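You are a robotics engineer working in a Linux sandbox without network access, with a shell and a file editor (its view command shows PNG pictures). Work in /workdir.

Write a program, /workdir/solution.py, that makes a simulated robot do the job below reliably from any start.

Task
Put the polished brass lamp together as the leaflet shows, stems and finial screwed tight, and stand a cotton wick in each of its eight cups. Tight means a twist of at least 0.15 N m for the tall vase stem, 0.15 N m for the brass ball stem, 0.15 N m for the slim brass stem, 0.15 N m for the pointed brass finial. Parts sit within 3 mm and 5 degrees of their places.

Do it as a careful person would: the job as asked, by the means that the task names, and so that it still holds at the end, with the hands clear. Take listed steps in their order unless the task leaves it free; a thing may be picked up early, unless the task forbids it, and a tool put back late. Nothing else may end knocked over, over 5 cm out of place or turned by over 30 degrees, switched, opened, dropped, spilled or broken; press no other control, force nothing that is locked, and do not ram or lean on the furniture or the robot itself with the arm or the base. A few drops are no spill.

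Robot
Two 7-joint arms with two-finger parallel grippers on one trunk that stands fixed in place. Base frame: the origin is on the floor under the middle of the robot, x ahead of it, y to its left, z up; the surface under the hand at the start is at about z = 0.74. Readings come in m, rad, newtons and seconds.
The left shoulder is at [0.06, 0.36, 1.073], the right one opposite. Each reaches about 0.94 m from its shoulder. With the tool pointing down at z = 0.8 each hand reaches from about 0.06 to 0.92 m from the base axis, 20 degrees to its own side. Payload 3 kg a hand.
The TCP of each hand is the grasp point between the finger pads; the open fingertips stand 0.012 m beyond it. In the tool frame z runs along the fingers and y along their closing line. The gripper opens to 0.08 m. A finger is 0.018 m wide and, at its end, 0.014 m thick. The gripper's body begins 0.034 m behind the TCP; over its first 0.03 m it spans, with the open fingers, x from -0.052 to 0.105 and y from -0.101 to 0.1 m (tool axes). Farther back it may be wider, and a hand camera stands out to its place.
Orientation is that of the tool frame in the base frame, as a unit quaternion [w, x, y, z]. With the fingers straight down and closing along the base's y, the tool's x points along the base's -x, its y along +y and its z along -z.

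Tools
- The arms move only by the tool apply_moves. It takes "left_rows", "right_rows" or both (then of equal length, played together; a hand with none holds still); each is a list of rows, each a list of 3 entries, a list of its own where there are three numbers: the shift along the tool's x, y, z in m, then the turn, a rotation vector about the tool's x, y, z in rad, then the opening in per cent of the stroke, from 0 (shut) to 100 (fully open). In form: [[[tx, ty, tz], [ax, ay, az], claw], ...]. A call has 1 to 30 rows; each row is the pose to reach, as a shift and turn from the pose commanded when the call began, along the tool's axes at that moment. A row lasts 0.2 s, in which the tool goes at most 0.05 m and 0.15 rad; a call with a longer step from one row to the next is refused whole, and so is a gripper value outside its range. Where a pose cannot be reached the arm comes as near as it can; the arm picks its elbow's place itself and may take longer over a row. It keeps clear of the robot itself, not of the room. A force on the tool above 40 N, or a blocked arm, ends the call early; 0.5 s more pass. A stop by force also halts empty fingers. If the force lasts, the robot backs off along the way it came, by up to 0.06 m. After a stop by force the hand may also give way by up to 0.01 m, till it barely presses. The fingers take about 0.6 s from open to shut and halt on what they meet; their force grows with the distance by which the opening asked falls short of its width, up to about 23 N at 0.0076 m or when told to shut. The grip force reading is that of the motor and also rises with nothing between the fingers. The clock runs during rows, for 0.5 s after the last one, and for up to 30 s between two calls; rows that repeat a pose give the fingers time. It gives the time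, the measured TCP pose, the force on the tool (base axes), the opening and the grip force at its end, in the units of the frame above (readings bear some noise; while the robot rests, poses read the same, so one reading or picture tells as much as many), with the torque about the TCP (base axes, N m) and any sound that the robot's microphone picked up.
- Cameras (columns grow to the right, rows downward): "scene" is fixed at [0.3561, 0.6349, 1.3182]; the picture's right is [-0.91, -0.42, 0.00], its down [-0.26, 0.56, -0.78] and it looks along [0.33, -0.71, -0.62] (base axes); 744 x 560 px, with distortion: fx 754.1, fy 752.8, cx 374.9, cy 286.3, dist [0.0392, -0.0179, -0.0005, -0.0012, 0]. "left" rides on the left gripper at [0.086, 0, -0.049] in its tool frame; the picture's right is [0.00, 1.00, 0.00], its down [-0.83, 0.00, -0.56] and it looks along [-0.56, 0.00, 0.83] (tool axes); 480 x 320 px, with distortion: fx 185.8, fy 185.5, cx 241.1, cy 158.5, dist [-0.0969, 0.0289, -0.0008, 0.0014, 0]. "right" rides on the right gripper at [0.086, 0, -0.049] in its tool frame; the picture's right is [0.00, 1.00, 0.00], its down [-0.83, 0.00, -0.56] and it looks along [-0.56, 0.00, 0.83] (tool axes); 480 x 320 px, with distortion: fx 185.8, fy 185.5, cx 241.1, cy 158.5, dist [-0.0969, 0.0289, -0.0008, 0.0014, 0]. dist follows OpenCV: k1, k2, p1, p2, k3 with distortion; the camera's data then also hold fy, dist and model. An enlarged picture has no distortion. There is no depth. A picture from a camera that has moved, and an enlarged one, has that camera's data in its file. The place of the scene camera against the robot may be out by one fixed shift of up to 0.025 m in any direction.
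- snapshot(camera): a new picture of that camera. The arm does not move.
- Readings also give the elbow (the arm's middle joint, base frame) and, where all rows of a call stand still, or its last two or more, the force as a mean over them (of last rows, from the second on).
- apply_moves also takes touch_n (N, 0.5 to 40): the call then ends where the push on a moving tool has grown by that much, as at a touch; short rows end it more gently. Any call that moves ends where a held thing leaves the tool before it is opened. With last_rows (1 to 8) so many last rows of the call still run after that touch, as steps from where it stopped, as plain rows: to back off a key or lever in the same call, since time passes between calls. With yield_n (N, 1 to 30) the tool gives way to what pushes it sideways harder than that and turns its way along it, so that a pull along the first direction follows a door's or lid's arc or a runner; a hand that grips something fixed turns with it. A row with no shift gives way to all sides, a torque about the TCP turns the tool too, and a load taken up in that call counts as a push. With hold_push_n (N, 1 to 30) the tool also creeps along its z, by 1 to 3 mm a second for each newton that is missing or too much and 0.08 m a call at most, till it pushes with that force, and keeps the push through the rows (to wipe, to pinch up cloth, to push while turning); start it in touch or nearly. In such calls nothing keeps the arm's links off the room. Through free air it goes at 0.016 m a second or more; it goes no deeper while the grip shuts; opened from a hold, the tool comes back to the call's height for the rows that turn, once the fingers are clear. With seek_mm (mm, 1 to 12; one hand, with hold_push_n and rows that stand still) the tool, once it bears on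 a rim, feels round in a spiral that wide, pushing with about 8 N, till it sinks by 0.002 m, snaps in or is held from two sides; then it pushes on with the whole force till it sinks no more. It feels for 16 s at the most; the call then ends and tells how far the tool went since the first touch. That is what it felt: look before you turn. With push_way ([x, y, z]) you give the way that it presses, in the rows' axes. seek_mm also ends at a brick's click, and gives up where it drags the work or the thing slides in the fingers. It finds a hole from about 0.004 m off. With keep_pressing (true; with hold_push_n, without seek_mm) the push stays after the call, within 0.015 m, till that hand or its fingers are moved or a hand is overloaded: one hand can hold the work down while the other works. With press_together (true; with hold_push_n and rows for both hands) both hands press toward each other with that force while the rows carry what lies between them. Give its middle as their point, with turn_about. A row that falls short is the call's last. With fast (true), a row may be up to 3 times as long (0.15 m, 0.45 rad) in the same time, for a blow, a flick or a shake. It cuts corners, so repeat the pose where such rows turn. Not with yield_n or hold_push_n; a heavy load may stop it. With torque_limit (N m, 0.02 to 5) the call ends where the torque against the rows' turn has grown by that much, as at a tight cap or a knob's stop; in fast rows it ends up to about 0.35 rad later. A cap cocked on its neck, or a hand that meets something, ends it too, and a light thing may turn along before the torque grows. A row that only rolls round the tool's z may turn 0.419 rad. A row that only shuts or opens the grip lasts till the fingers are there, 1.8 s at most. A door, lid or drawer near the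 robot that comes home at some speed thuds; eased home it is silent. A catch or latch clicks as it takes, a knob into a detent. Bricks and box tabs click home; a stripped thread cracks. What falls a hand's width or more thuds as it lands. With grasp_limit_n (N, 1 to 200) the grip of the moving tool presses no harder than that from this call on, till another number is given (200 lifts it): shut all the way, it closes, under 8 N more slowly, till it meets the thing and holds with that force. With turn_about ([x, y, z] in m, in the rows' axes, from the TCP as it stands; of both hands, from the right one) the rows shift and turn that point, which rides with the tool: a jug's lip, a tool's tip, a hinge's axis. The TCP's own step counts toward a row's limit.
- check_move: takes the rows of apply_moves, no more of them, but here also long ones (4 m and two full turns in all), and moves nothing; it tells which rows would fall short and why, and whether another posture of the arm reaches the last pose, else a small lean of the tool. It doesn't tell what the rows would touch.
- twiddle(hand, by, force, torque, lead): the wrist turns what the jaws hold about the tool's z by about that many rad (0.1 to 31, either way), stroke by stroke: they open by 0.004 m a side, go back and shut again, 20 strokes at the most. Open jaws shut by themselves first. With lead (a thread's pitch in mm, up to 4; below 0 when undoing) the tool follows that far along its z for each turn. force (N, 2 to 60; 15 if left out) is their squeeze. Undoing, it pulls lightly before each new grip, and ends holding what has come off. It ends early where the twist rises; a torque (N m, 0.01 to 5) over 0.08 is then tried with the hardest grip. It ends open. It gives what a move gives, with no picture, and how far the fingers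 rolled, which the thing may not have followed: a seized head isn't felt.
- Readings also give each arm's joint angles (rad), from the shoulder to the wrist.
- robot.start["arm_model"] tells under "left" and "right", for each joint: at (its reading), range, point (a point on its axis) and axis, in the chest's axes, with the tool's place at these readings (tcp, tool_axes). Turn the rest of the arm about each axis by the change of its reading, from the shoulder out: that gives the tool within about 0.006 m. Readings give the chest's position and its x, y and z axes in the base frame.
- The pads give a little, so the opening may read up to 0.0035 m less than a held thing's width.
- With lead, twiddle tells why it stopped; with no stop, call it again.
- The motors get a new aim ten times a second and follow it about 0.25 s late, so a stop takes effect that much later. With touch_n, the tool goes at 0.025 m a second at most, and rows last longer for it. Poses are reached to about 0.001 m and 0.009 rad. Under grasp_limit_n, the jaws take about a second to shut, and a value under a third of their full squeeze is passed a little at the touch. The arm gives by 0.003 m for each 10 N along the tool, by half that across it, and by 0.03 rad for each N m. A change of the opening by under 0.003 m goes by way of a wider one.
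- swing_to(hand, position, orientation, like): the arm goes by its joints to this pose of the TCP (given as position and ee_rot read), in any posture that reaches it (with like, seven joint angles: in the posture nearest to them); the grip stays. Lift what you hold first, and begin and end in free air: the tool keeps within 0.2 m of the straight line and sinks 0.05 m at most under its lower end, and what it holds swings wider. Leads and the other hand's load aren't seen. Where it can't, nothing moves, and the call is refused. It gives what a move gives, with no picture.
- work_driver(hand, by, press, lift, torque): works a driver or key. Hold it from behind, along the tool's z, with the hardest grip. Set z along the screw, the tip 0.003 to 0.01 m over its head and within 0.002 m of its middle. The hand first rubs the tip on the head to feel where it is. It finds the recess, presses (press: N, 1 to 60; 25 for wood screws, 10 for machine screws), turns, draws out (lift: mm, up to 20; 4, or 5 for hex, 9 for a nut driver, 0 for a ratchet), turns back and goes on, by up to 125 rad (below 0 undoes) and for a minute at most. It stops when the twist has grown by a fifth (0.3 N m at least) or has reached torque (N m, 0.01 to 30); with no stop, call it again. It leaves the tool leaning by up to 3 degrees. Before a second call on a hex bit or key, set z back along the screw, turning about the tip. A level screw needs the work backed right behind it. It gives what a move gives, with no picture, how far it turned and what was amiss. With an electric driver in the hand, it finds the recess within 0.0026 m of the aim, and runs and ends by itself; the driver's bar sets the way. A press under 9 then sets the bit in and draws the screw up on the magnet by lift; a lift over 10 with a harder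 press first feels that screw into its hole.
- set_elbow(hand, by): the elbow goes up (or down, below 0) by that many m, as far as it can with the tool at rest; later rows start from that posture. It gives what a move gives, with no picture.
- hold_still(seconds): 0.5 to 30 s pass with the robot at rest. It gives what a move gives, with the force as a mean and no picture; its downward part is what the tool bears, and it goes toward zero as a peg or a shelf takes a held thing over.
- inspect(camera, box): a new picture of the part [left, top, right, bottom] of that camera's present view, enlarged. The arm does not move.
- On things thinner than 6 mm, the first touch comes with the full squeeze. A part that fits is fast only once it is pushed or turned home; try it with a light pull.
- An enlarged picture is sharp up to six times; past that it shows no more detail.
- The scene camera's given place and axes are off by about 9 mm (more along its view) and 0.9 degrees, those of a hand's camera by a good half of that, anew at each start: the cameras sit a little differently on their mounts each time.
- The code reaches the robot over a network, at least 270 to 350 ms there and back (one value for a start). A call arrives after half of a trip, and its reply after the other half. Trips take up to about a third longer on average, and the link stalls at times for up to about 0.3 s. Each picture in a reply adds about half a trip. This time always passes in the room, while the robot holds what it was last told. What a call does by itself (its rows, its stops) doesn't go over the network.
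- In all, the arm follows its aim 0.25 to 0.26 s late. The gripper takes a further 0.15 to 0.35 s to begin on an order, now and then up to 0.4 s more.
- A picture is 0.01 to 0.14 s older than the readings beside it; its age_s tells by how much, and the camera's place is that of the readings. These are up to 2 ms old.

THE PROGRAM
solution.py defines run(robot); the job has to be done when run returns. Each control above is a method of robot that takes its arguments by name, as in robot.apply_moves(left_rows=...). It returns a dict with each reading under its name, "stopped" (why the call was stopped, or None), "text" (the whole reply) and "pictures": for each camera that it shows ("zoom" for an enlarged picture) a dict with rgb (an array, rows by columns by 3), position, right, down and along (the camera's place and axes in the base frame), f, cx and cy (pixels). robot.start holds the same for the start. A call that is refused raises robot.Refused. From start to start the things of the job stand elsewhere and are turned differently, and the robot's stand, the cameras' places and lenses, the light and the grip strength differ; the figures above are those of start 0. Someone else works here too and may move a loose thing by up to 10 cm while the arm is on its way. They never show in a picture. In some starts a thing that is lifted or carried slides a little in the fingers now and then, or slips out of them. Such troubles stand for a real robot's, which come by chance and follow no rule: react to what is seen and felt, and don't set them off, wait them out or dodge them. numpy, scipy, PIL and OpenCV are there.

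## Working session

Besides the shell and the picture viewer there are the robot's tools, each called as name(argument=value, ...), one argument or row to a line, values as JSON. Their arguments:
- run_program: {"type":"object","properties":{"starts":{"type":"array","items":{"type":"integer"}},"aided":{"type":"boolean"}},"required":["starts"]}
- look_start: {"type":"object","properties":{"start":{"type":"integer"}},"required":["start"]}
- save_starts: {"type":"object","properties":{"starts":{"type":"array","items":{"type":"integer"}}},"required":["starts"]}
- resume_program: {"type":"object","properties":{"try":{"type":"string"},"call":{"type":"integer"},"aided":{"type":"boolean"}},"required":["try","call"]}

Start 0 reads:
time: 0.0
left_position: [0.5881, 0.1704, 1.067]
left_ee_rot: [0.0, 0.0, 1.0, 0.0]
left_ft_force: [-1.1, 0.1, 0.1]
left_ft_torque: [-0.02, -0.01, -0.01]
left_grip_width: 0.08
left_grip_force: 0.0
left_joint angles: [0.227, 0.044, 0.12, 2.025, -0.005, 1.072, 0.349]
left_elbow: [0.1525, 0.3265, 1.3848]
right_position: [0.4947, -0.2429, 1.0383]
right_ee_rot: [0.0, 0.0, 1.0, 0.0]
right_ft_force: [0.2, 0.4, 0.2]
right_ft_torque: [-0.01, 0.02, -0.01]
right_grip_width: 0.08
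right_grip_force: 0.1
right_joint angles: [0.126, -0.255, 0.133, 2.438, 0.042, 0.956, 0.23]
right_elbow: [0.0589, -0.3469, 1.3987]
chest position: [0.0001, 0.0001, 1.0729]
chest axes: [[1.0, 0.0004, 0.0], [-0.0004, 1.0, 0.0], [0.0, 0.0, 1.0]]
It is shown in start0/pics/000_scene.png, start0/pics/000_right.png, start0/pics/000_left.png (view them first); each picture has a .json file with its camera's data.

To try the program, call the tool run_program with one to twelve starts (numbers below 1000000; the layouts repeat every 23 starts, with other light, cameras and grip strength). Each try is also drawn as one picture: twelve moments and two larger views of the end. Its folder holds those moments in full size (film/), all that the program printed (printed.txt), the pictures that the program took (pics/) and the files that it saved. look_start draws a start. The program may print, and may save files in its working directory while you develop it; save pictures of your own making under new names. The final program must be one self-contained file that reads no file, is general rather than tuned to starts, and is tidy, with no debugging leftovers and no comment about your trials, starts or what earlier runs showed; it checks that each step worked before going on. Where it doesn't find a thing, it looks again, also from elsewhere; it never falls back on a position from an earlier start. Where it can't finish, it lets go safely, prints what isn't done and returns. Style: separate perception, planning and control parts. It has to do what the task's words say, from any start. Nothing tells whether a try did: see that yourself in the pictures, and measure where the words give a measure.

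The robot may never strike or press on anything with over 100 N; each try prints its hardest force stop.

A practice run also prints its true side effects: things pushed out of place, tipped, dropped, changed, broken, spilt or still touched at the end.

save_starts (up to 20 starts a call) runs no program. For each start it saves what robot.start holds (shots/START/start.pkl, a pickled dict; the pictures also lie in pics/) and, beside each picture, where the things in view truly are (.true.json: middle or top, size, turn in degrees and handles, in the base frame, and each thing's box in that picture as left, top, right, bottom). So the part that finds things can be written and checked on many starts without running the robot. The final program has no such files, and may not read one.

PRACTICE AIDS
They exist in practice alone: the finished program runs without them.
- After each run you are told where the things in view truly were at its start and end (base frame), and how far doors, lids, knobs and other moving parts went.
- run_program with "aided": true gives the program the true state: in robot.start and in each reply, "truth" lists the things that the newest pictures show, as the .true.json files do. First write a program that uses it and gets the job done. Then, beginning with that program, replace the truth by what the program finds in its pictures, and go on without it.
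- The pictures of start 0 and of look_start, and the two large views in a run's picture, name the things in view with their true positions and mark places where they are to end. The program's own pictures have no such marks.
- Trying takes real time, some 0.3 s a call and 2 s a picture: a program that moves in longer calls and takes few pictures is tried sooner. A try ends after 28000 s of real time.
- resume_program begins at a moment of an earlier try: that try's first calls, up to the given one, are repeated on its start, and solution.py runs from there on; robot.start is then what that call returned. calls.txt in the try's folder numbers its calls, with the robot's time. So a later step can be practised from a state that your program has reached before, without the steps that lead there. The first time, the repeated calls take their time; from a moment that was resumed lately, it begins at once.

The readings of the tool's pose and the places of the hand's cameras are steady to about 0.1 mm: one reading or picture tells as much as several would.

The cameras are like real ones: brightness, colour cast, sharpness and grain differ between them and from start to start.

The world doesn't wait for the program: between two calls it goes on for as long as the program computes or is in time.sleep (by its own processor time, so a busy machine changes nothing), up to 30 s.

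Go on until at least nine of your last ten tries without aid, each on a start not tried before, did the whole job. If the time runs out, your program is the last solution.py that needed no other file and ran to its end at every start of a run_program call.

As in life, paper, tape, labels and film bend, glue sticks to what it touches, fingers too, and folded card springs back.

```bash
cd /workdir; ls -laR . | head -50; for f in start0/pics/*.json; do echo $f; cat $f; echo; done; nproc; free -g; python3 -c "import cv2, scipy, numpy, sys; print(cv2.__version__, scipy.__version__, numpy.__version__, sys.version)"
```

```text
.:
total 16
drwxr-xr-x  4 agent agent 4096 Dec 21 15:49 .
drwxr-xr-x 22 root  root  4096 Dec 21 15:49 ..
drwxr-xr-x  2 agent agent 4096 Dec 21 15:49 pics
drwxr-xr-x  3 agent agent 4096 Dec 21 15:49 start0

./pics:
total 8
drwxr-xr-x 2 agent agent 4096 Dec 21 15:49 .
drwxr-xr-x 4 agent agent 4096 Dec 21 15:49 ..

./start0:
total 12
drwxr-xr-x 3 agent agent 4096 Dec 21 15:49 .
drwxr-xr-x 4 agent agent 4096 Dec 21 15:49 ..
drwxr-xr-x 2 agent agent 4096 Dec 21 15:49 pics

./start0/pics:
total 1020
drwxr-xr-x 2 agent agent   4096 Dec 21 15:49 .
drwxr-xr-x 3 agent agent   4096 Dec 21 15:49 ..
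-rw-r--r-- 1 agent agent    276 Jan  1  1970 000_left.json
-rw-r--r-- 1 agent agent 224130 Jan  1  1970 000_left.png
-rw-r--r-- 1 agent agent    273 Jan  1  1970 000_right.json
-rw-r--r-- 1 agent agent 228708 Jan  1  1970 000_right.png
-rw-r--r-- 1 agent agent    279 Jan  1  1970 000_scene.json
-rw-r--r-- 1 agent agent 568224 Jan  1  1970 000_scene.png
start0/pics/000_left.json
{"position": [0.5022, 0.1707, 1.1148], "right": [0.0003, 1.0, -0.0002], "down": [0.8269, -0.0002, 0.5624], "along": [0.5624, -0.0003, -0.8269], "f": 185.8, "cx": 241.1, "cy": 158.5, "fy": 185.5, "dist": [-0.0969, 0.0289, -0.0008, 0.0014, 0], "model": "radial", "age_s": 0.043}
start0/pics/000_right.json
{"position": [0.4082, -0.2426, 1.0861], "right": [0.0003, 1.0, 0.0003], "down": [0.8271, -0.0005, 0.562], "along": [0.562, 0.0001, -0.8271], "f": 185.8, "cx": 241.1, "cy": 158.5, "fy": 185.5, "dist": [-0.0969, 0.0289, -0.0008, 0.0014, 0], "model": "radial", "age_s": 0.022}
start0/pics/000_scene.json
{"position": [0.3561, 0.6349, 1.3182], "right": [-0.9084, -0.4181, 0.0], "down": [-0.2599, 0.5646, -0.7834], "along": [0.3275, -0.7116, -0.6216], "f": 754.1, "cx": 374.9, "cy": 286.3, "fy": 752.8, "dist": [0.0392, -0.0179, -0.0005, -0.0012, 0], "model": "radial", "age_s": 0.043}
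2
               total        used        free      shared  buff/cache   available
Mem:               3           0           3           0           0           3
Swap:              0           0           0
4.12.0 1.16.1 2.3.5 3.13.15 (main, Aug  5 2026, 12:25:43) [GCC 15.3.0]
```

View /workdir/start0/pics/000_scene.png

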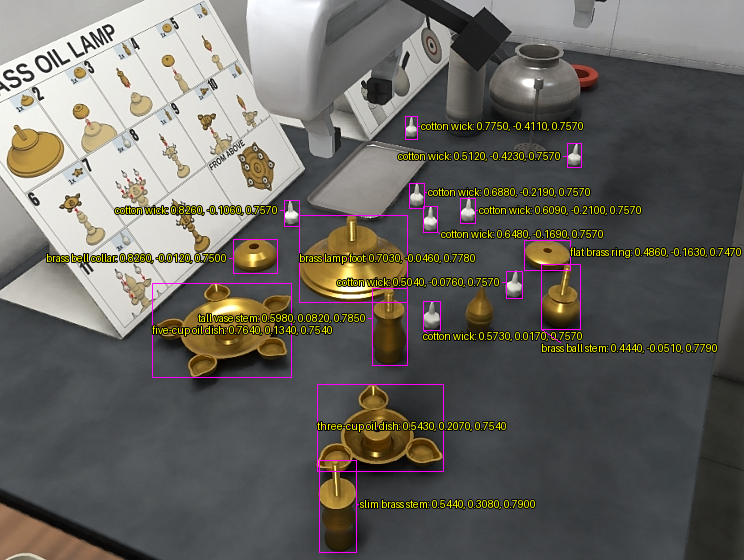

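View /workdir/start0/pics/000_right.png

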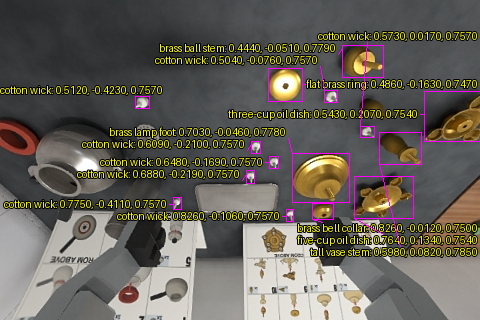

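View /workdir/start0/pics/000_left.png

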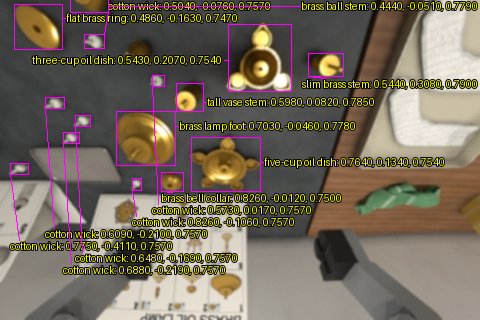

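save_starts(
  starts=[0,1,2,3,4,5,6,7,8,9,10,11,12,13,14,15,16,17,18,19],
)

```text
shots/0: start.pkl, pics/000_scene.true.json, pics/000_right.true.json, pics/000_left.true.json
shots/1: start.pkl, pics/000_scene.true.json, pics/000_right.true.json, pics/000_left.true.json
shots/2: start.pkl, pics/000_scene.true.json, pics/000_right.true.json, pics/000_left.true.json
shots/3: start.pkl, pics/000_scene.true.json, pics/000_right.true.json, pics/000_left.true.json
shots/4: start.pkl, pics/000_scene.true.json, pics/000_right.true.json, pics/000_left.true.json
shots/5: start.pkl, pics/000_scene.true.json, pics/000_right.true.json, pics/000_left.true.json
shots/6: start.pkl, pics/000_scene.true.json, pics/000_right.true.json, pics/000_left.true.json
shots/7: start.pkl, pics/000_scene.true.json, pics/000_right.true.json, pics/000_left.true.json
shots/8: start.pkl, pics/000_scene.true.json, pics/000_right.true.json, pics/000_left.true.json
shots/9: start.pkl, pics/000_scene.true.json, pics/000_right.true.json, pics/000_left.true.json
shots/10: start.pkl, pics/000_scene.true.json, pics/000_right.true.json, pics/000_left.true.json
shots/11: start.pkl, pics/000_scene.true.json, pics/000_right.true.json, pics/000_left.true.json
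shots/12: start.pkl, pics/000_scene.true.json, pics/000_right.true.json, pics/000_left.true.json
shots/13: start.pkl, pics/000_scene.true.json, pics/000_right.true.json, pics/000_left.true.json
shots/14: start.pkl, pics/000_scene.true.json, pics/000_right.true.json, pics/000_left.true.json
shots/15: start.pkl, pics/000_scene.true.json, pics/000_right.true.json, pics/000_left.true.json
shots/16: start.pkl, pics/000_scene.true.json, pics/000_right.true.json, pics/000_left.true.json
shots/17: start.pkl, pics/000_scene.true.json, pics/000_right.true.json, pics/000_left.true.json
shots/18: start.pkl, pics/000_scene.true.json, pics/000_right.true.json, pics/000_left.true.json
shots/19: start.pkl, pics/000_scene.true.json, pics/000_right.true.json, pics/000_left.true.json
```

```bash
cd /workdir; ls -R shots/0; cat shots/0/pics/000_scene.true.json; echo; python3 -c "
import pickle
d=pickle.load(open('shots/0/start.pkl','rb'))
for k,v in d.items():
    if k=='pictures':
        for c,p in v.items():
            print(c,{kk:(vv if kk!='rgb' else vv.shape) for kk,vv in p.items()})
    else: print(k,':',v)
"
```

```text
shots/0:
pics
start.pkl

shots/0/pics:
000_left.json
000_left.png
000_left.true.json
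000_right.json
000_right.png
000_right.true.json
000_scene.json
000_scene.png
000_scene.true.json
{"time_s": 0.0, "things": [{"name": "brass lamp foot", "centre": [0.703, -0.046, 0.778], "size": [0.136, 0.136, 0.076], "yaw": 88.0, "tilt": 0, "foot_top_z": [0.74, 0.816], "box": [299, 215, 407, 302]}, {"name": "brass bell collar", "centre": [0.826, -0.012, 0.75], "size": [0.056, 0.056, 0.02], "yaw": -114.0, "tilt": 0, "foot_top_z": [0.74, 0.76], "box": [233, 239, 277, 273]}, {"name": "flat brass ring", "centre": [0.486, -0.163, 0.747], "size": [0.056, 0.056, 0.014], "yaw": 147.0, "tilt": 0, "foot_top_z": [0.74, 0.754], "box": [524, 240, 570, 270]}, {"name": "five-cup oil dish", "centre": [0.764, 0.134, 0.754], "size": [0.147, 0.142, 0.028], "yaw": -99.0, "tilt": 0, "foot_top_z": [0.74, 0.768], "box": [152, 283, 291, 377]}, {"name": "three-cup oil dish", "centre": [0.543, 0.207, 0.754], "size": [0.107, 0.097, 0.028], "yaw": -91.0, "tilt": 0, "foot_top_z": [0.74, 0.768], "box": [317, 384, 443, 471]}, {"name": "cotton wick", "centre": [0.504, -0.076, 0.757], "size": [0.019, 0.018, 0.035], "yaw": -7.0, "tilt": 0, "foot_top_z": [0.74, 0.775], "box": [506, 271, 522, 298]}, {"name": "cotton wick", "centre": [0.573, 0.017, 0.757], "size": [0.019, 0.018, 0.035], "yaw": -133.0, "tilt": 0, "foot_top_z": [0.74, 0.775], "box": [423, 301, 440, 330]}, {"name": "cotton wick", "centre": [0.826, -0.106, 0.757], "size": [0.019, 0.018, 0.035], "yaw": 127.0, "tilt": 0, "foot_top_z": [0.74, 0.775], "box": [284, 200, 299, 226]}, {"name": "cotton wick", "centre": [0.609, -0.21, 0.757], "size": [0.019, 0.018, 0.035], "yaw": -118.0, "tilt": 0, "foot_top_z": [0.74, 0.775], "box": [460, 198, 475, 223]}, {"name": "cotton wick", "centre": [0.775, -0.411, 0.757], "size": [0.019, 0.018, 0.035], "yaw": 78.0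, "tilt": 0, "foot_top_z": [0.74, 0.775], "box": [405, 116, 417, 139]}, {"name": "cotton wick", "centre": [0.648, -0.169, 0.757], "size": [0.019, 0.018, 0.035], "yaw": -34.0, "tilt": 0, "foot_top_z": [0.74, 0.775], "box": [423, 206, 437, 232]}, {"name": "cotton wick", "centre": [0.512, -0.423, 0.757], "size": [0.019, 0.018, 0.035], "yaw": 128.0, "tilt": 0, "foot_top_z": [0.74, 0.775], "box": [567, 143, 581, 167]}, {"name": "cotton wick", "centre": [0.688, -0.219, 0.757], "size": [0.019, 0.018, 0.035], "yaw": -98.0, "tilt": 0, "foot_top_z": [0.74, 0.775], "box": [409, 183, 424, 208]}, {"name": "tall vase stem", "centre": [0.598, 0.082, 0.785], "size": [0.037, 0.036, 0.09], "yaw": 120.0, "tilt": 0, "foot_top_z": [0.74, 0.83], "box": [372, 288, 407, 365]}, {"name": "brass ball stem", "centre": [0.444, -0.051, 0.779], "size": [0.044, 0.043, 0.079], "yaw": -139.0, "tilt": 0, "foot_top_z": [0.74, 0.819], "box": [541, 264, 580, 329]}, {"name": "slim brass stem", "centre": [0.544, 0.308, 0.79], "size": [0.03, 0.029, 0.101], "yaw": 11.0, "tilt": 0, "foot_top_z": [0.74, 0.841], "box": [319, 460, 356, 552]}]}
stopped : None
text : time: 0.0
left_position: [0.5881, 0.1704, 1.067]
left_ee_rot: [0.0, 0.0, 1.0, 0.0]
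left_ft_force: [-1.1, 0.1, 0.1]
left_ft_torque: [-0.02, -0.01, -0.01]
left_grip_width: 0.08
left_grip_force: 0.0
left_joint angles: [0.227, 0.044, 0.12, 2.025, -0.005, 1.072, 0.349]
left_elbow: [0.1525, 0.3265, 1.3848]
right_position: [0.4947, -0.2429, 1.0383]
right_ee_rot: [0.0, 0.0, 1.0, 0.0]
right_ft_force: [0.2, 0.4, 0.2]
right_ft_torque: [-0.01, 0.02, -0.01]
right_grip_width: 0.08
right_grip_force: 0.1
right_joint angles: [0.126, -0.255, 0.133, 2.438, 0.042, 0.956, 0.23]
right_elbow: [0.0589, -0.3469, 1.3987]
chest position: [0.0001, 0.0001, 1.0729]
chest axes: [[1.0, 0.0004, 0.0], [-0.0004, 1.0, 0.0], [0.0, 0.0, 1.0]]
time : 0.0
left_position : [0.5881, 0.1704, 1.067]
left_ee_rot : [0.0, 0.0, 1.0, 0.0]
left_ft_force : [-1.1, 0.1, 0.1]
left_ft_torque : [-0.02, -0.01, -0.01]
left_grip_width : 0.08
left_grip_force : 0.0
left_joint angles : [0.227, 0.044, 0.12, 2.025, -0.005, 1.072, 0.349]
left_elbow : [0.1525, 0.3265, 1.3848]
right_position : [0.4947, -0.2429, 1.0383]
right_ee_rot : [0.0, 0.0, 1.0, 0.0]
right_ft_force : [0.2, 0.4, 0.2]
right_ft_torque : [-0.01, 0.02, -0.01]
right_grip_width : 0.08
right_grip_force : 0.1
right_joint angles : [0.126, -0.255, 0.133, 2.438, 0.042, 0.956, 0.23]
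right_elbow : [0.0589, -0.3469, 1.3987]
chest position : [0.0001, 0.0001, 1.0729]
chest axes : [[1.0, 0.0004, 0.0], [-0.0004, 1.0, 0.0], [0.0, 0.0, 1.0]]
scene {'position': array([0.3561, 0.6349, 1.3182]), 'right': array([-0.9084, -0.4181,  0.    ]), 'down': array([-0.2599,  0.5646, -0.7834]), 'along': array([ 0.3275, -0.7116, -0.6216]), 'f': 754.1, 'cx': 374.9, 'cy': 286.3, 'fy': 752.8, 'dist': array([ 0.0392, -0.0179, -0.0005, -0.0012,  0.    ]), 'model': 'radial', 'age_s': 0.043, 'rgb': (560, 744, 3)}
right {'position': array([ 0.4082, -0.2426,  1.0861]), 'right': array([3.e-04, 1.e+00, 3.e-04]), 'down': array([ 8.271e-01, -5.000e-04,  5.620e-01]), 'along': array([ 5.620e-01,  1.000e-04, -8.271e-01]), 'f': 185.8, 'cx': 241.1, 'cy': 158.5, 'fy': 185.5, 'dist': array([-0.0969,  0.0289, -0.0008,  0.0014,  0.    ]), 'model': 'radial', 'age_s': 0.022, 'rgb': (320, 480, 3)}
left {'position': array([0.5022, 0.1707, 1.1148]), 'right': array([ 3.e-04,  1.e+00, -2.e-04]), 'down': array([ 8.269e-01, -2.000e-04,  5.624e-01]), 'along': array([ 5.624e-01, -3.000e-04, -8.269e-01]), 'f': 185.8, 'cx': 241.1, 'cy': 158.5, 'fy': 185.5, 'dist': array([-0.0969,  0.0289, -0.0008,  0.0014,  0.    ]), 'model': 'radial', 'age_s': 0.043, 'rgb': (320, 480, 3)}
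arm_model : {'left': {'at': [0.22689, 0.04451, 0.11956, 2.02493, -0.00611, 1.07233, 0.34959], 'range': [[-2.86234, 2.86234], [-1.72788, 1.72788], [-2.86234, 2.86234], [0.10472, 3.03687], [-2.86234, 2.86234], [-0.57596, 3.12414], [-3.64774, 2.07694]], 'point': [[0.06, 0.36, 0.0], [0.06, 0.36, 0.0], [0.0737, 0.3568, 0.3157], [0.1512, 0.3288, 0.312], [0.5054, 0.2004, 0.201], [0.5054, 0.2004, 0.201], [0.5881, 0.1703, 0.094]], 'axis': [[0.0, 0.0, -1.0], [0.225, 0.9744, 0.0], [-0.0433, 0.01, -0.999], [0.3395, 0.9406, -0.0053], [-0.8253, 0.3006, 0.478], [0.3422, 0.9396, 0.0], [-0.0001, 0.0, 1.0]], 'slides': [False, False, False, False, False, False, False], 'tcp': [0.5881, 0.1703, -0.006], 'tool_axes': [[-1.0, -0.0004, -0.0001], [-0.0004, 1.0, 0.0], [0.0001, 0.0, -1.0]]}, 'right': {'at': [0.12549, -0.25499, 0.13352, 2.43892, 0.04136, 0.95592, 0.23038], 'range': [[-2.86234, 2.86234], [-1.72788, 1.72788], [-2.86234, 2.86234], [0.10472, 3.03687], [-2.86234, 2.86234], [-0.57596, 3.12414], [-3.64774, 2.07694]], 'point': [[0.06, -0.36, 0.0], [0.06, -0.36, 0.0], [-0.0191, -0.37, 0.3058], [0.0581, -0.3492, 0.3264], [0.4089, -0.2632, 0.1722], [0.4089, -0.2632, 0.1722], [0.4945, -0.2431, 0.0652]], 'axis': [[0.0, 0.0, 1.0], [-0.1251, 0.9921, 0.0], [-0.2502, -0.0316, 0.9677], [-0.2518, 0.9672, -0.0336], [0.7951, 0.1869, -0.577], [-0.2288, 0.9735, 0.0002], [-0.0002, 0.0001, -1.0]], 'slides': [False, False, False, False, False, False, False], 'tcp': [0.4945, -0.2431, -0.0348], 'tool_axes': [[-1.0, -0.0003, 0.0002], [-0.0003, 1.0, 0.0001], [-0.0002, 0.0001, -1.0]]}}
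```

View /workdir/shots/0/pics/000_scene.png

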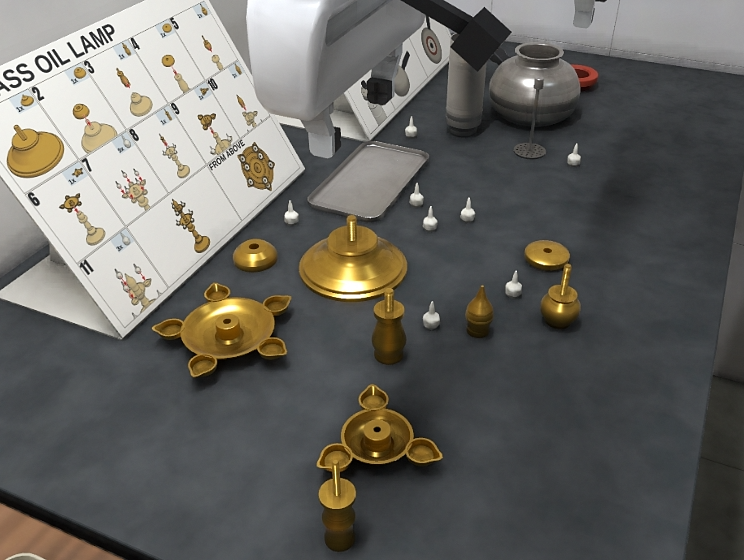

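```bash
cd /workdir; mkdir -p tmp; python3 -c "
from PIL import Image
import json
for g in range(5):
    im=Image.new('RGB',(744*2,560*2))
    for i in range(4):
        im.paste(Image.open(f'shots/{g*4+i}/pics/000_scene.png'),((i%2)*744,(i//2)*560))
    im.save(f'tmp/sc{g}.png')
for s in range(20):
    seen={}
    for c in ['scene','left','right']:
        for t in json.load(open(f'shots/{s}/pics/000_{c}.true.json'))['things']:
            seen[(t['name'],tuple(t['centre']))]=t
    print('start',s)
    for k,t in sorted(seen.items()):
        if 'wick' in k[0]: continue
        print('   ',t['name'],t['centre'],t['size'],t['yaw'],t['foot_top_z'], {a:b for a,b in t.items() if a not in ('name','centre','size','yaw','tilt','foot_top_z','box')})
    print('   wicks',[k[1][:2] for k in seen if 'wick' in k[0]])
"
```

```text
start 0
    brass ball stem [0.444, -0.051, 0.779] [0.044, 0.043, 0.079] -139.0 [0.74, 0.819] {}
    brass bell collar [0.826, -0.012, 0.75] [0.056, 0.056, 0.02] -114.0 [0.74, 0.76] {}
    brass lamp foot [0.703, -0.046, 0.778] [0.136, 0.136, 0.076] 88.0 [0.74, 0.816] {}
    five-cup oil dish [0.764, 0.134, 0.754] [0.147, 0.142, 0.028] -99.0 [0.74, 0.768] {}
    flat brass ring [0.486, -0.163, 0.747] [0.056, 0.056, 0.014] 147.0 [0.74, 0.754] {}
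    slim brass stem [0.544, 0.308, 0.79] [0.03, 0.029, 0.101] 11.0 [0.74, 0.841] {}
    tall vase stem [0.598, 0.082, 0.785] [0.037, 0.036, 0.09] 120.0 [0.74, 0.83] {}
    three-cup oil dish [0.543, 0.207, 0.754] [0.107, 0.097, 0.028] -91.0 [0.74, 0.768] {}
   wicks [(0.504, -0.076), (0.573, 0.017), (0.826, -0.106), (0.609, -0.21), (0.775, -0.411), (0.648, -0.169), (0.512, -0.423), (0.688, -0.219)]
start 1
    brass ball stem [0.649, -0.17, 0.779] [0.044, 0.043, 0.079] -82.0 [0.74, 0.819] {}
    brass bell collar [0.622, 0.163, 0.75] [0.056, 0.056, 0.02] -145.0 [0.74, 0.76] {}
    brass lamp foot [0.767, 0.022, 0.778] [0.136, 0.136, 0.076] -19.0 [0.74, 0.816] {}
    five-cup oil dish [0.781, 0.2, 0.754] [0.147, 0.142, 0.028] -89.0 [0.74, 0.768] {}
    flat brass ring [0.48, -0.133, 0.747] [0.056, 0.056, 0.014] 130.0 [0.74, 0.754] {}
    slim brass stem [0.853, 0.317, 0.79] [0.03, 0.029, 0.101] 14.0 [0.74, 0.841] {}
    tall vase stem [0.642, -0.025, 0.785] [0.037, 0.036, 0.09] -101.0 [0.74, 0.83] {}
    three-cup oil dish [0.692, 0.362, 0.754] [0.107, 0.097, 0.028] 124.0 [0.74, 0.768] {}
   wicks [(0.591, -0.09), (0.607, 0.059), (0.883, -0.235), (0.55, -0.211), (0.754, -0.171), (0.652, 0.08), (0.588, -0.012), (0.474, -0.214)]
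start 2
    brass ball stem [0.694, -0.231, 0.779] [0.044, 0.043, 0.079] -177.0 [0.74, 0.819] {}
    brass bell collar [0.602, 0.007, 0.75] [0.056, 0.056, 0.02] 98.0 [0.74, 0.76] {}
    brass lamp foot [0.824, -0.047, 0.778] [0.136, 0.136, 0.076] -83.0 [0.74, 0.816] {}
    five-cup oil dish [0.812, 0.12, 0.754] [0.147, 0.142, 0.028] -90.0 [0.74, 0.768] {}
    flat brass ring [0.512, -0.224, 0.747] [0.056, 0.056, 0.014] 105.0 [0.74, 0.754] {}
    slim brass stem [0.666, 0.118, 0.79] [0.03, 0.029, 0.101] 178.0 [0.74, 0.841] {}
    tall vase stem [0.668, -0.366, 0.785] [0.037, 0.036, 0.09] -161.0 [0.74, 0.83] {}
    three-cup oil dish [0.631, 0.234, 0.754] [0.107, 0.097, 0.028] -88.0 [0.74, 0.768] {}
   wicks [(0.637, -0.176), (0.664, -0.288), (0.81, -0.233), (0.565, -0.402), (0.598, -0.255), (0.641, -0.051), (0.495, -0.41), (0.723, -0.356)]
start 3
    brass ball stem [0.665, -0.209, 0.779] [0.044, 0.043, 0.079] -74.0 [0.74, 0.819] {}
    brass bell collar [0.617, -0.052, 0.75] [0.056, 0.056, 0.02] -26.0 [0.74, 0.76] {}
    brass lamp foot [0.73, 0.081, 0.778] [0.136, 0.136, 0.076] 101.0 [0.74, 0.816] {}
    five-cup oil dish [0.836, 0.258, 0.754] [0.147, 0.142, 0.028] -87.0 [0.74, 0.768] {}
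    flat brass ring [0.716, -0.123, 0.747] [0.056, 0.056, 0.014] -81.0 [0.74, 0.754] {}
    slim brass stem [0.823, 0.384, 0.79] [0.03, 0.029, 0.101] -17.0 [0.74, 0.841] {}
    tall vase stem [0.528, -0.189, 0.785] [0.037, 0.036, 0.09] 173.0 [0.74, 0.83] {}
    three-cup oil dish [0.483, 0.222, 0.754] [0.107, 0.097, 0.028] 161.0 [0.74, 0.768] {}
   wicks [(0.856, 0.095), (0.505, 0.107), (0.766, -0.302), (0.78, -0.119), (0.673, 0.192), (0.861, -0.013), (0.539, 0.034), (0.796, -0.153)]
start 4
    brass ball stem [0.532, -0.056, 0.779] [0.044, 0.043, 0.079] -85.0 [0.74, 0.819] {}
    brass bell collar [0.547, 0.24, 0.75] [0.056, 0.056, 0.02] 137.0 [0.74, 0.76] {}
    brass lamp foot [0.654, 0.044, 0.778] [0.136, 0.136, 0.076] 89.0 [0.74, 0.816] {}
    five-cup oil dish [0.713, 0.245, 0.754] [0.147, 0.142, 0.028] -85.0 [0.74, 0.768] {}
    flat brass ring [0.391, -0.001, 0.747] [0.056, 0.056, 0.014] -33.0 [0.74, 0.754] {}
    slim brass stem [0.851, 0.347, 0.79] [0.03, 0.029, 0.101] -100.0 [0.74, 0.841] {}
    tall vase stem [0.487, -0.163, 0.785] [0.037, 0.036, 0.09] -62.0 [0.74, 0.83] {}
    three-cup oil dish [0.46, 0.443, 0.754] [0.107, 0.097, 0.028] 111.0 [0.74, 0.768] {}
   wicks [(0.752, 0.075), (0.805, -0.193), (0.769, 0.121), (0.448, -0.098), (0.5, 0.12), (0.564, -0.189), (0.681, -0.183), (0.679, -0.219)]
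start 5
    brass ball stem [0.376, -0.159, 0.779] [0.044, 0.043, 0.079] 166.0 [0.74, 0.819] {}
    brass bell collar [0.728, 0.064, 0.75] [0.056, 0.056, 0.02] 1.0 [0.74, 0.76] {}
    brass lamp foot [0.594, 0.021, 0.778] [0.136, 0.136, 0.076] 158.0 [0.74, 0.816] {}
    five-cup oil dish [0.649, 0.288, 0.754] [0.147, 0.142, 0.028] -93.0 [0.74, 0.768] {}
    flat brass ring [0.411, -0.026, 0.747] [0.056, 0.056, 0.014] 27.0 [0.74, 0.754] {}
    slim brass stem [0.808, 0.28, 0.79] [0.03, 0.029, 0.101] -15.0 [0.74, 0.841] {}
    tall vase stem [0.756, -0.025, 0.785] [0.037, 0.036, 0.09] -26.0 [0.74, 0.83] {}
    three-cup oil dish [0.434, 0.2, 0.754] [0.107, 0.097, 0.028] -79.0 [0.74, 0.768] {}
   wicks [(0.424, -0.106), (0.614, -0.154), (0.741, -0.328), (0.817, -0.292), (0.566, -0.243), (0.667, -0.102), (0.5, -0.18), (0.55, -0.097)]
start 6
    brass ball stem [0.596, -0.145, 0.779] [0.044, 0.043, 0.079] -76.0 [0.74, 0.819] {}
    brass bell collar [0.492, 0.091, 0.75] [0.056, 0.056, 0.02] -23.0 [0.74, 0.76] {}
    brass lamp foot [0.617, -0.027, 0.778] [0.136, 0.136, 0.076] 87.0 [0.74, 0.816] {}
    five-cup oil dish [0.697, 0.253, 0.754] [0.147, 0.142, 0.028] 7.0 [0.74, 0.768] {}
    flat brass ring [0.478, -0.183, 0.747] [0.056, 0.056, 0.014] 13.0 [0.74, 0.754] {}
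    slim brass stem [0.563, 0.117, 0.79] [0.03, 0.029, 0.101] -18.0 [0.74, 0.841] {}
    tall vase stem [0.431, -0.096, 0.785] [0.037, 0.036, 0.09] -151.0 [0.74, 0.83] {}
    three-cup oil dish [0.382, 0.289, 0.754] [0.107, 0.097, 0.028] -27.0 [0.74, 0.768] {}
   wicks [(0.724, 0.116), (0.613, 0.133), (0.592, -0.383), (0.742, -0.089), (0.507, -0.111), (0.762, 0.01), (0.689, -0.19), (0.42, -0.265)]
start 7
    brass ball stem [0.731, -0.436, 0.779] [0.044, 0.043, 0.079] -72.0 [0.74, 0.819] {}
    brass bell collar [0.411, 0.051, 0.75] [0.056, 0.056, 0.02] 4.0 [0.74, 0.76] {}
    brass lamp foot [0.612, -0.046, 0.778] [0.136, 0.136, 0.076] 2.0 [0.74, 0.816] {}
    five-cup oil dish [0.711, 0.185, 0.754] [0.147, 0.142, 0.028] -86.0 [0.74, 0.768] {}
    flat brass ring [0.472, -0.277, 0.747] [0.056, 0.056, 0.014] -37.0 [0.74, 0.754] {}
    slim brass stem [0.79, 0.343, 0.79] [0.03, 0.029, 0.101] 5.0 [0.74, 0.841] {}
    tall vase stem [0.592, 0.172, 0.785] [0.037, 0.036, 0.09] -152.0 [0.74, 0.83] {}
    three-cup oil dish [0.461, 0.199, 0.754] [0.107, 0.097, 0.028] 157.0 [0.74, 0.768] {}
   wicks [(0.471, 0.054), (0.735, 0.008), (0.488, 0.008), (0.878, -0.299), (0.73, -0.066), (0.741, -0.169), (0.8, -0.317), (0.541, -0.181)]
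start 8
    brass ball stem [0.518, -0.343, 0.779] [0.044, 0.043, 0.079] 77.0 [0.74, 0.819] {}
    brass bell collar [0.519, 0.152, 0.75] [0.056, 0.056, 0.02] 132.0 [0.74, 0.76] {}
    brass lamp foot [0.645, -0.042, 0.778] [0.136, 0.136, 0.076] 92.0 [0.74, 0.816] {}
    five-cup oil dish [0.763, 0.298, 0.754] [0.147, 0.142, 0.028] 93.0 [0.74, 0.768] {}
    flat brass ring [0.463, -0.138, 0.747] [0.056, 0.056, 0.014] -160.0 [0.74, 0.754] {}
    slim brass stem [0.388, 0.179, 0.79] [0.03, 0.029, 0.101] -75.0 [0.74, 0.841] {}
    tall vase stem [0.393, -0.039, 0.785] [0.037, 0.036, 0.09] 147.0 [0.74, 0.83] {}
    three-cup oil dish [0.551, 0.352, 0.754] [0.107, 0.097, 0.028] -35.0 [0.74, 0.768] {}
   wicks [(0.749, 0.016), (0.799, -0.239), (0.518, -0.06), (0.597, -0.223), (0.626, -0.303), (0.789, -0.016), (0.691, -0.407), (0.622, -0.187)]
start 9
    brass ball stem [0.479, -0.11, 0.779] [0.044, 0.043, 0.079] 89.0 [0.74, 0.819] {}
    brass bell collar [0.532, 0.144, 0.75] [0.056, 0.056, 0.02] 94.0 [0.74, 0.76] {}
    brass lamp foot [0.715, -0.044, 0.778] [0.136, 0.136, 0.076] 66.0 [0.74, 0.816] {}
    five-cup oil dish [0.714, 0.195, 0.754] [0.147, 0.142, 0.028] -90.0 [0.74, 0.768] {}
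    flat brass ring [0.568, -0.159, 0.747] [0.056, 0.056, 0.014] 42.0 [0.74, 0.754] {}
    slim brass stem [0.863, 0.292, 0.79] [0.03, 0.029, 0.101] 171.0 [0.74, 0.841] {}
    tall vase stem [0.454, 0.032, 0.785] [0.037, 0.036, 0.09] 136.0 [0.74, 0.83] {}
    three-cup oil dish [0.446, 0.299, 0.754] [0.107, 0.097, 0.028] -134.0 [0.74, 0.768] {}
   wicks [(0.423, -0.174), (0.706, -0.399), (0.463, -0.234), (0.626, -0.333), (0.61, 0.096), (0.543, -0.042), (0.506, -0.333), (0.572, 0.023)]
start 10
    brass ball stem [0.618, -0.403, 0.779] [0.044, 0.043, 0.079] 165.0 [0.74, 0.819] {}
    brass bell collar [0.434, -0.035, 0.75] [0.056, 0.056, 0.02] -9.0 [0.74, 0.76] {}
    brass lamp foot [0.678, -0.078, 0.778] [0.136, 0.136, 0.076] 89.0 [0.74, 0.816] {}
    five-cup oil dish [0.677, 0.14, 0.754] [0.147, 0.142, 0.028] 115.0 [0.74, 0.768] {}
    flat brass ring [0.472, -0.384, 0.747] [0.056, 0.056, 0.014] -114.0 [0.74, 0.754] {}
    slim brass stem [0.618, 0.287, 0.79] [0.03, 0.029, 0.101] 170.0 [0.74, 0.841] {}
    tall vase stem [0.551, -0.281, 0.785] [0.037, 0.036, 0.09] 165.0 [0.74, 0.83] {}
    three-cup oil dish [0.444, 0.094, 0.754] [0.107, 0.097, 0.028] -106.0 [0.74, 0.768] {}
   wicks [(0.526, -0.223), (0.552, 0.026), (0.602, -0.277), (0.756, -0.381), (0.626, -0.228), (0.518, -0.104), (0.787, -0.171), (0.782, -0.023)]
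start 11
    brass ball stem [0.472, -0.347, 0.779] [0.044, 0.043, 0.079] -97.0 [0.74, 0.819] {}
    brass bell collar [0.535, 0.065, 0.75] [0.056, 0.056, 0.02] 7.0 [0.74, 0.76] {}
    brass lamp foot [0.709, 0.105, 0.778] [0.136, 0.136, 0.076] -19.0 [0.74, 0.816] {}
    five-cup oil dish [0.821, 0.311, 0.754] [0.147, 0.142, 0.028] 76.0 [0.74, 0.768] {}
    flat brass ring [0.412, -0.179, 0.747] [0.056, 0.056, 0.014] 142.0 [0.74, 0.754] {}
    slim brass stem [0.538, 0.2, 0.79] [0.03, 0.029, 0.101] -165.0 [0.74, 0.841] {}
    tall vase stem [0.416, -0.1, 0.785] [0.037, 0.036, 0.09] -101.0 [0.74, 0.83] {}
    three-cup oil dish [0.401, 0.217, 0.754] [0.107, 0.097, 0.028] -68.0 [0.74, 0.768] {}
   wicks [(0.629, -0.106), (0.525, -0.06), (0.691, -0.403), (0.629, -0.246), (0.72, -0.249), (0.666, -0.02), (0.843, -0.319), (0.719, -0.296)]
start 12
    brass ball stem [0.546, -0.13, 0.779] [0.044, 0.043, 0.079] -34.0 [0.74, 0.819] {}
    brass bell collar [0.463, 0.055, 0.75] [0.056, 0.056, 0.02] 128.0 [0.74, 0.76] {}
    brass lamp foot [0.708, -0.014, 0.778] [0.136, 0.136, 0.076] -29.0 [0.74, 0.816] {}
    five-cup oil dish [0.701, 0.169, 0.754] [0.147, 0.142, 0.028] -89.0 [0.74, 0.768] {}
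    flat brass ring [0.459, -0.19, 0.747] [0.056, 0.056, 0.014] -103.0 [0.74, 0.754] {}
    slim brass stem [0.856, 0.277, 0.79] [0.03, 0.029, 0.101] 159.0 [0.74, 0.841] {}
    tall vase stem [0.619, -0.215, 0.785] [0.037, 0.036, 0.09] -118.0 [0.74, 0.83] {}
    three-cup oil dish [0.494, 0.282, 0.754] [0.107, 0.097, 0.028] 101.0 [0.74, 0.768] {}
   wicks [(0.587, -0.272), (0.587, -0.056), (0.798, -0.158), (0.55, -0.224), (0.546, -0.009), (0.755, -0.161), (0.715, -0.328), (0.511, -0.311)]
start 13
    brass ball stem [0.646, -0.391, 0.779] [0.044, 0.043, 0.079] -3.0 [0.74, 0.819] {}
    brass bell collar [0.564, 0.06, 0.75] [0.056, 0.056, 0.02] 72.0 [0.74, 0.76] {}
    brass lamp foot [0.702, -0.106, 0.778] [0.136, 0.136, 0.076] 167.0 [0.74, 0.816] {}
    five-cup oil dish [0.774, 0.086, 0.754] [0.147, 0.142, 0.028] -92.0 [0.74, 0.768] {}
    flat brass ring [0.541, -0.218, 0.747] [0.056, 0.056, 0.014] -4.0 [0.74, 0.754] {}
    slim brass stem [0.64, 0.106, 0.79] [0.03, 0.029, 0.101] 36.0 [0.74, 0.841] {}
    tall vase stem [0.627, -0.285, 0.785] [0.037, 0.036, 0.09] -114.0 [0.74, 0.83] {}
    three-cup oil dish [0.849, 0.252, 0.754] [0.107, 0.097, 0.028] 55.0 [0.74, 0.768] {}
   wicks [(0.541, -0.04), (0.817, -0.082), (0.751, -0.358), (0.593, -0.127), (0.511, -0.121), (0.459, -0.338), (0.577, -0.446), (0.451, -0.241)]
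start 14
    brass ball stem [0.581, -0.101, 0.779] [0.044, 0.043, 0.079] 20.0 [0.74, 0.819] {}
    brass bell collar [0.527, 0.105, 0.75] [0.056, 0.056, 0.02] -105.0 [0.74, 0.76] {}
    brass lamp foot [0.749, -0.034, 0.778] [0.136, 0.136, 0.076] 64.0 [0.74, 0.816] {}
    five-cup oil dish [0.775, 0.162, 0.754] [0.147, 0.142, 0.028] -104.0 [0.74, 0.768] {}
    flat brass ring [0.563, -0.217, 0.747] [0.056, 0.056, 0.014] 53.0 [0.74, 0.754] {}
    slim brass stem [0.616, 0.135, 0.79] [0.03, 0.029, 0.101] 61.0 [0.74, 0.841] {}
    tall vase stem [0.56, 0.023, 0.785] [0.037, 0.036, 0.09] 125.0 [0.74, 0.83] {}
    three-cup oil dish [0.511, 0.291, 0.754] [0.107, 0.097, 0.028] -29.0 [0.74, 0.768] {}
   wicks [(0.567, -0.033), (0.607, -0.037), (0.674, -0.31), (0.423, -0.226), (0.493, -0.246), (0.455, -0.291), (0.651, -0.214), (0.902, -0.244)]
start 15
    brass ball stem [0.413, -0.189, 0.779] [0.044, 0.043, 0.079] 81.0 [0.74, 0.819] {}
    brass bell collar [0.6, 0.163, 0.75] [0.056, 0.056, 0.02] 177.0 [0.74, 0.76] {}
    brass lamp foot [0.687, 0.0, 0.778] [0.136, 0.136, 0.076] 2.0 [0.74, 0.816] {}
    five-cup oil dish [0.688, 0.295, 0.754] [0.147, 0.142, 0.028] 178.0 [0.74, 0.768] {}
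    flat brass ring [0.502, -0.159, 0.747] [0.056, 0.056, 0.014] 39.0 [0.74, 0.754] {}
    slim brass stem [0.885, 0.248, 0.79] [0.03, 0.029, 0.101] -39.0 [0.74, 0.841] {}
    tall vase stem [0.551, -0.294, 0.785] [0.037, 0.036, 0.09] -132.0 [0.74, 0.83] {}
    three-cup oil dish [0.461, 0.193, 0.754] [0.107, 0.097, 0.028] -139.0 [0.74, 0.768] {}
   wicks [(0.535, -0.08), (0.61, -0.303), (0.626, -0.164), (0.533, 0.028), (0.649, -0.394), (0.695, -0.395), (0.588, -0.028), (0.752, -0.104)]
start 16
    brass ball stem [0.554, -0.344, 0.779] [0.044, 0.043, 0.079] -160.0 [0.74, 0.819] {}
    brass bell collar [0.509, 0.064, 0.75] [0.056, 0.056, 0.02] 178.0 [0.74, 0.76] {}
    brass lamp foot [0.703, -0.094, 0.778] [0.136, 0.136, 0.076] 90.0 [0.74, 0.816] {}
    five-cup oil dish [0.703, 0.068, 0.754] [0.147, 0.142, 0.028] -90.0 [0.74, 0.768] {}
    flat brass ring [0.453, -0.24, 0.747] [0.056, 0.056, 0.014] -39.0 [0.74, 0.754] {}
    slim brass stem [0.826, 0.175, 0.79] [0.03, 0.029, 0.101] 44.0 [0.74, 0.841] {}
    tall vase stem [0.573, -0.045, 0.785] [0.037, 0.036, 0.09] -142.0 [0.74, 0.83] {}
    three-cup oil dish [0.568, 0.228, 0.754] [0.107, 0.097, 0.028] -89.0 [0.74, 0.768] {}
   wicks [(0.546, -0.136), (0.443, -0.152), (0.789, -0.196), (0.563, -0.235), (0.8, -0.004), (0.588, -0.436), (0.742, -0.504), (0.61, -0.274)]
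start 17
    brass ball stem [0.473, -0.091, 0.779] [0.044, 0.043, 0.079] 102.0 [0.74, 0.819] {}
    brass bell collar [0.839, 0.344, 0.75] [0.056, 0.056, 0.02] -162.0 [0.74, 0.76] {}
    brass lamp foot [0.659, -0.012, 0.778] [0.136, 0.136, 0.076] 91.0 [0.74, 0.816] {}
    five-cup oil dish [0.693, 0.169, 0.754] [0.147, 0.142, 0.028] -171.0 [0.74, 0.768] {}
    flat brass ring [0.477, -0.221, 0.747] [0.056, 0.056, 0.014] -28.0 [0.74, 0.754] {}
    slim brass stem [0.549, 0.319, 0.79] [0.03, 0.029, 0.101] 94.0 [0.74, 0.841] {}
    tall vase stem [0.471, 0.045, 0.785] [0.037, 0.036, 0.09] 92.0 [0.74, 0.83] {}
    three-cup oil dish [0.443, 0.267, 0.754] [0.107, 0.097, 0.028] -90.0 [0.74, 0.768] {}
   wicks [(0.78, 0.059), (0.628, -0.335), (0.55, -0.023), (0.753, -0.229), (0.562, -0.172), (0.806, -0.291), (0.667, -0.118), (0.586, -0.228)]
start 18
    brass ball stem [0.616, -0.136, 0.779] [0.044, 0.043, 0.079] 108.0 [0.74, 0.819] {}
    brass bell collar [0.472, 0.394, 0.75] [0.056, 0.056, 0.02] 59.0 [0.74, 0.76] {}
    brass lamp foot [0.638, 0.091, 0.778] [0.136, 0.136, 0.076] 90.0 [0.74, 0.816] {}
    five-cup oil dish [0.699, 0.262, 0.754] [0.147, 0.142, 0.028] -95.0 [0.74, 0.768] {}
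    flat brass ring [0.521, -0.198, 0.747] [0.056, 0.056, 0.014] 146.0 [0.74, 0.754] {}
    slim brass stem [0.933, 0.365, 0.79] [0.03, 0.029, 0.101] -31.0 [0.74, 0.841] {}
    tall vase stem [0.761, 0.019, 0.785] [0.037, 0.036, 0.09] -20.0 [0.74, 0.83] {}
    three-cup oil dish [0.704, 0.436, 0.754] [0.107, 0.097, 0.028] -108.0 [0.74, 0.768] {}
   wicks [(0.532, 0.132), (0.56, -0.047), (0.538, 0.043), (0.593, -0.199), (0.713, -0.347), (0.63, -0.042), (0.738, 0.127), (0.649, -0.196)]
start 19
    brass ball stem [0.533, -0.31, 0.779] [0.044, 0.043, 0.079] -51.0 [0.74, 0.819] {}
    brass bell collar [0.557, 0.167, 0.75] [0.056, 0.056, 0.02] 8.0 [0.74, 0.76] {}
    brass lamp foot [0.636, 0.006, 0.778] [0.136, 0.136, 0.076] 86.0 [0.74, 0.816] {}
    five-cup oil dish [0.694, 0.173, 0.754] [0.147, 0.142, 0.028] 93.0 [0.74, 0.768] {}
    flat brass ring [0.565, -0.21, 0.747] [0.056, 0.056, 0.014] 3.0 [0.74, 0.754] {}
    slim brass stem [0.535, 0.387, 0.79] [0.03, 0.029, 0.101] 10.0 [0.74, 0.841] {}
    tall vase stem [0.469, -0.023, 0.785] [0.037, 0.036, 0.09] 47.0 [0.74, 0.83] {}
    three-cup oil dish [0.454, 0.296, 0.754] [0.107, 0.097, 0.028] -178.0 [0.74, 0.768] {}
   wicks [(0.6, -0.313), (0.739, -0.007), (0.778, 0.051), (0.428, -0.146), (0.793, -0.202), (0.631, -0.179), (0.641, -0.255), (0.367, -0.155)]
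```

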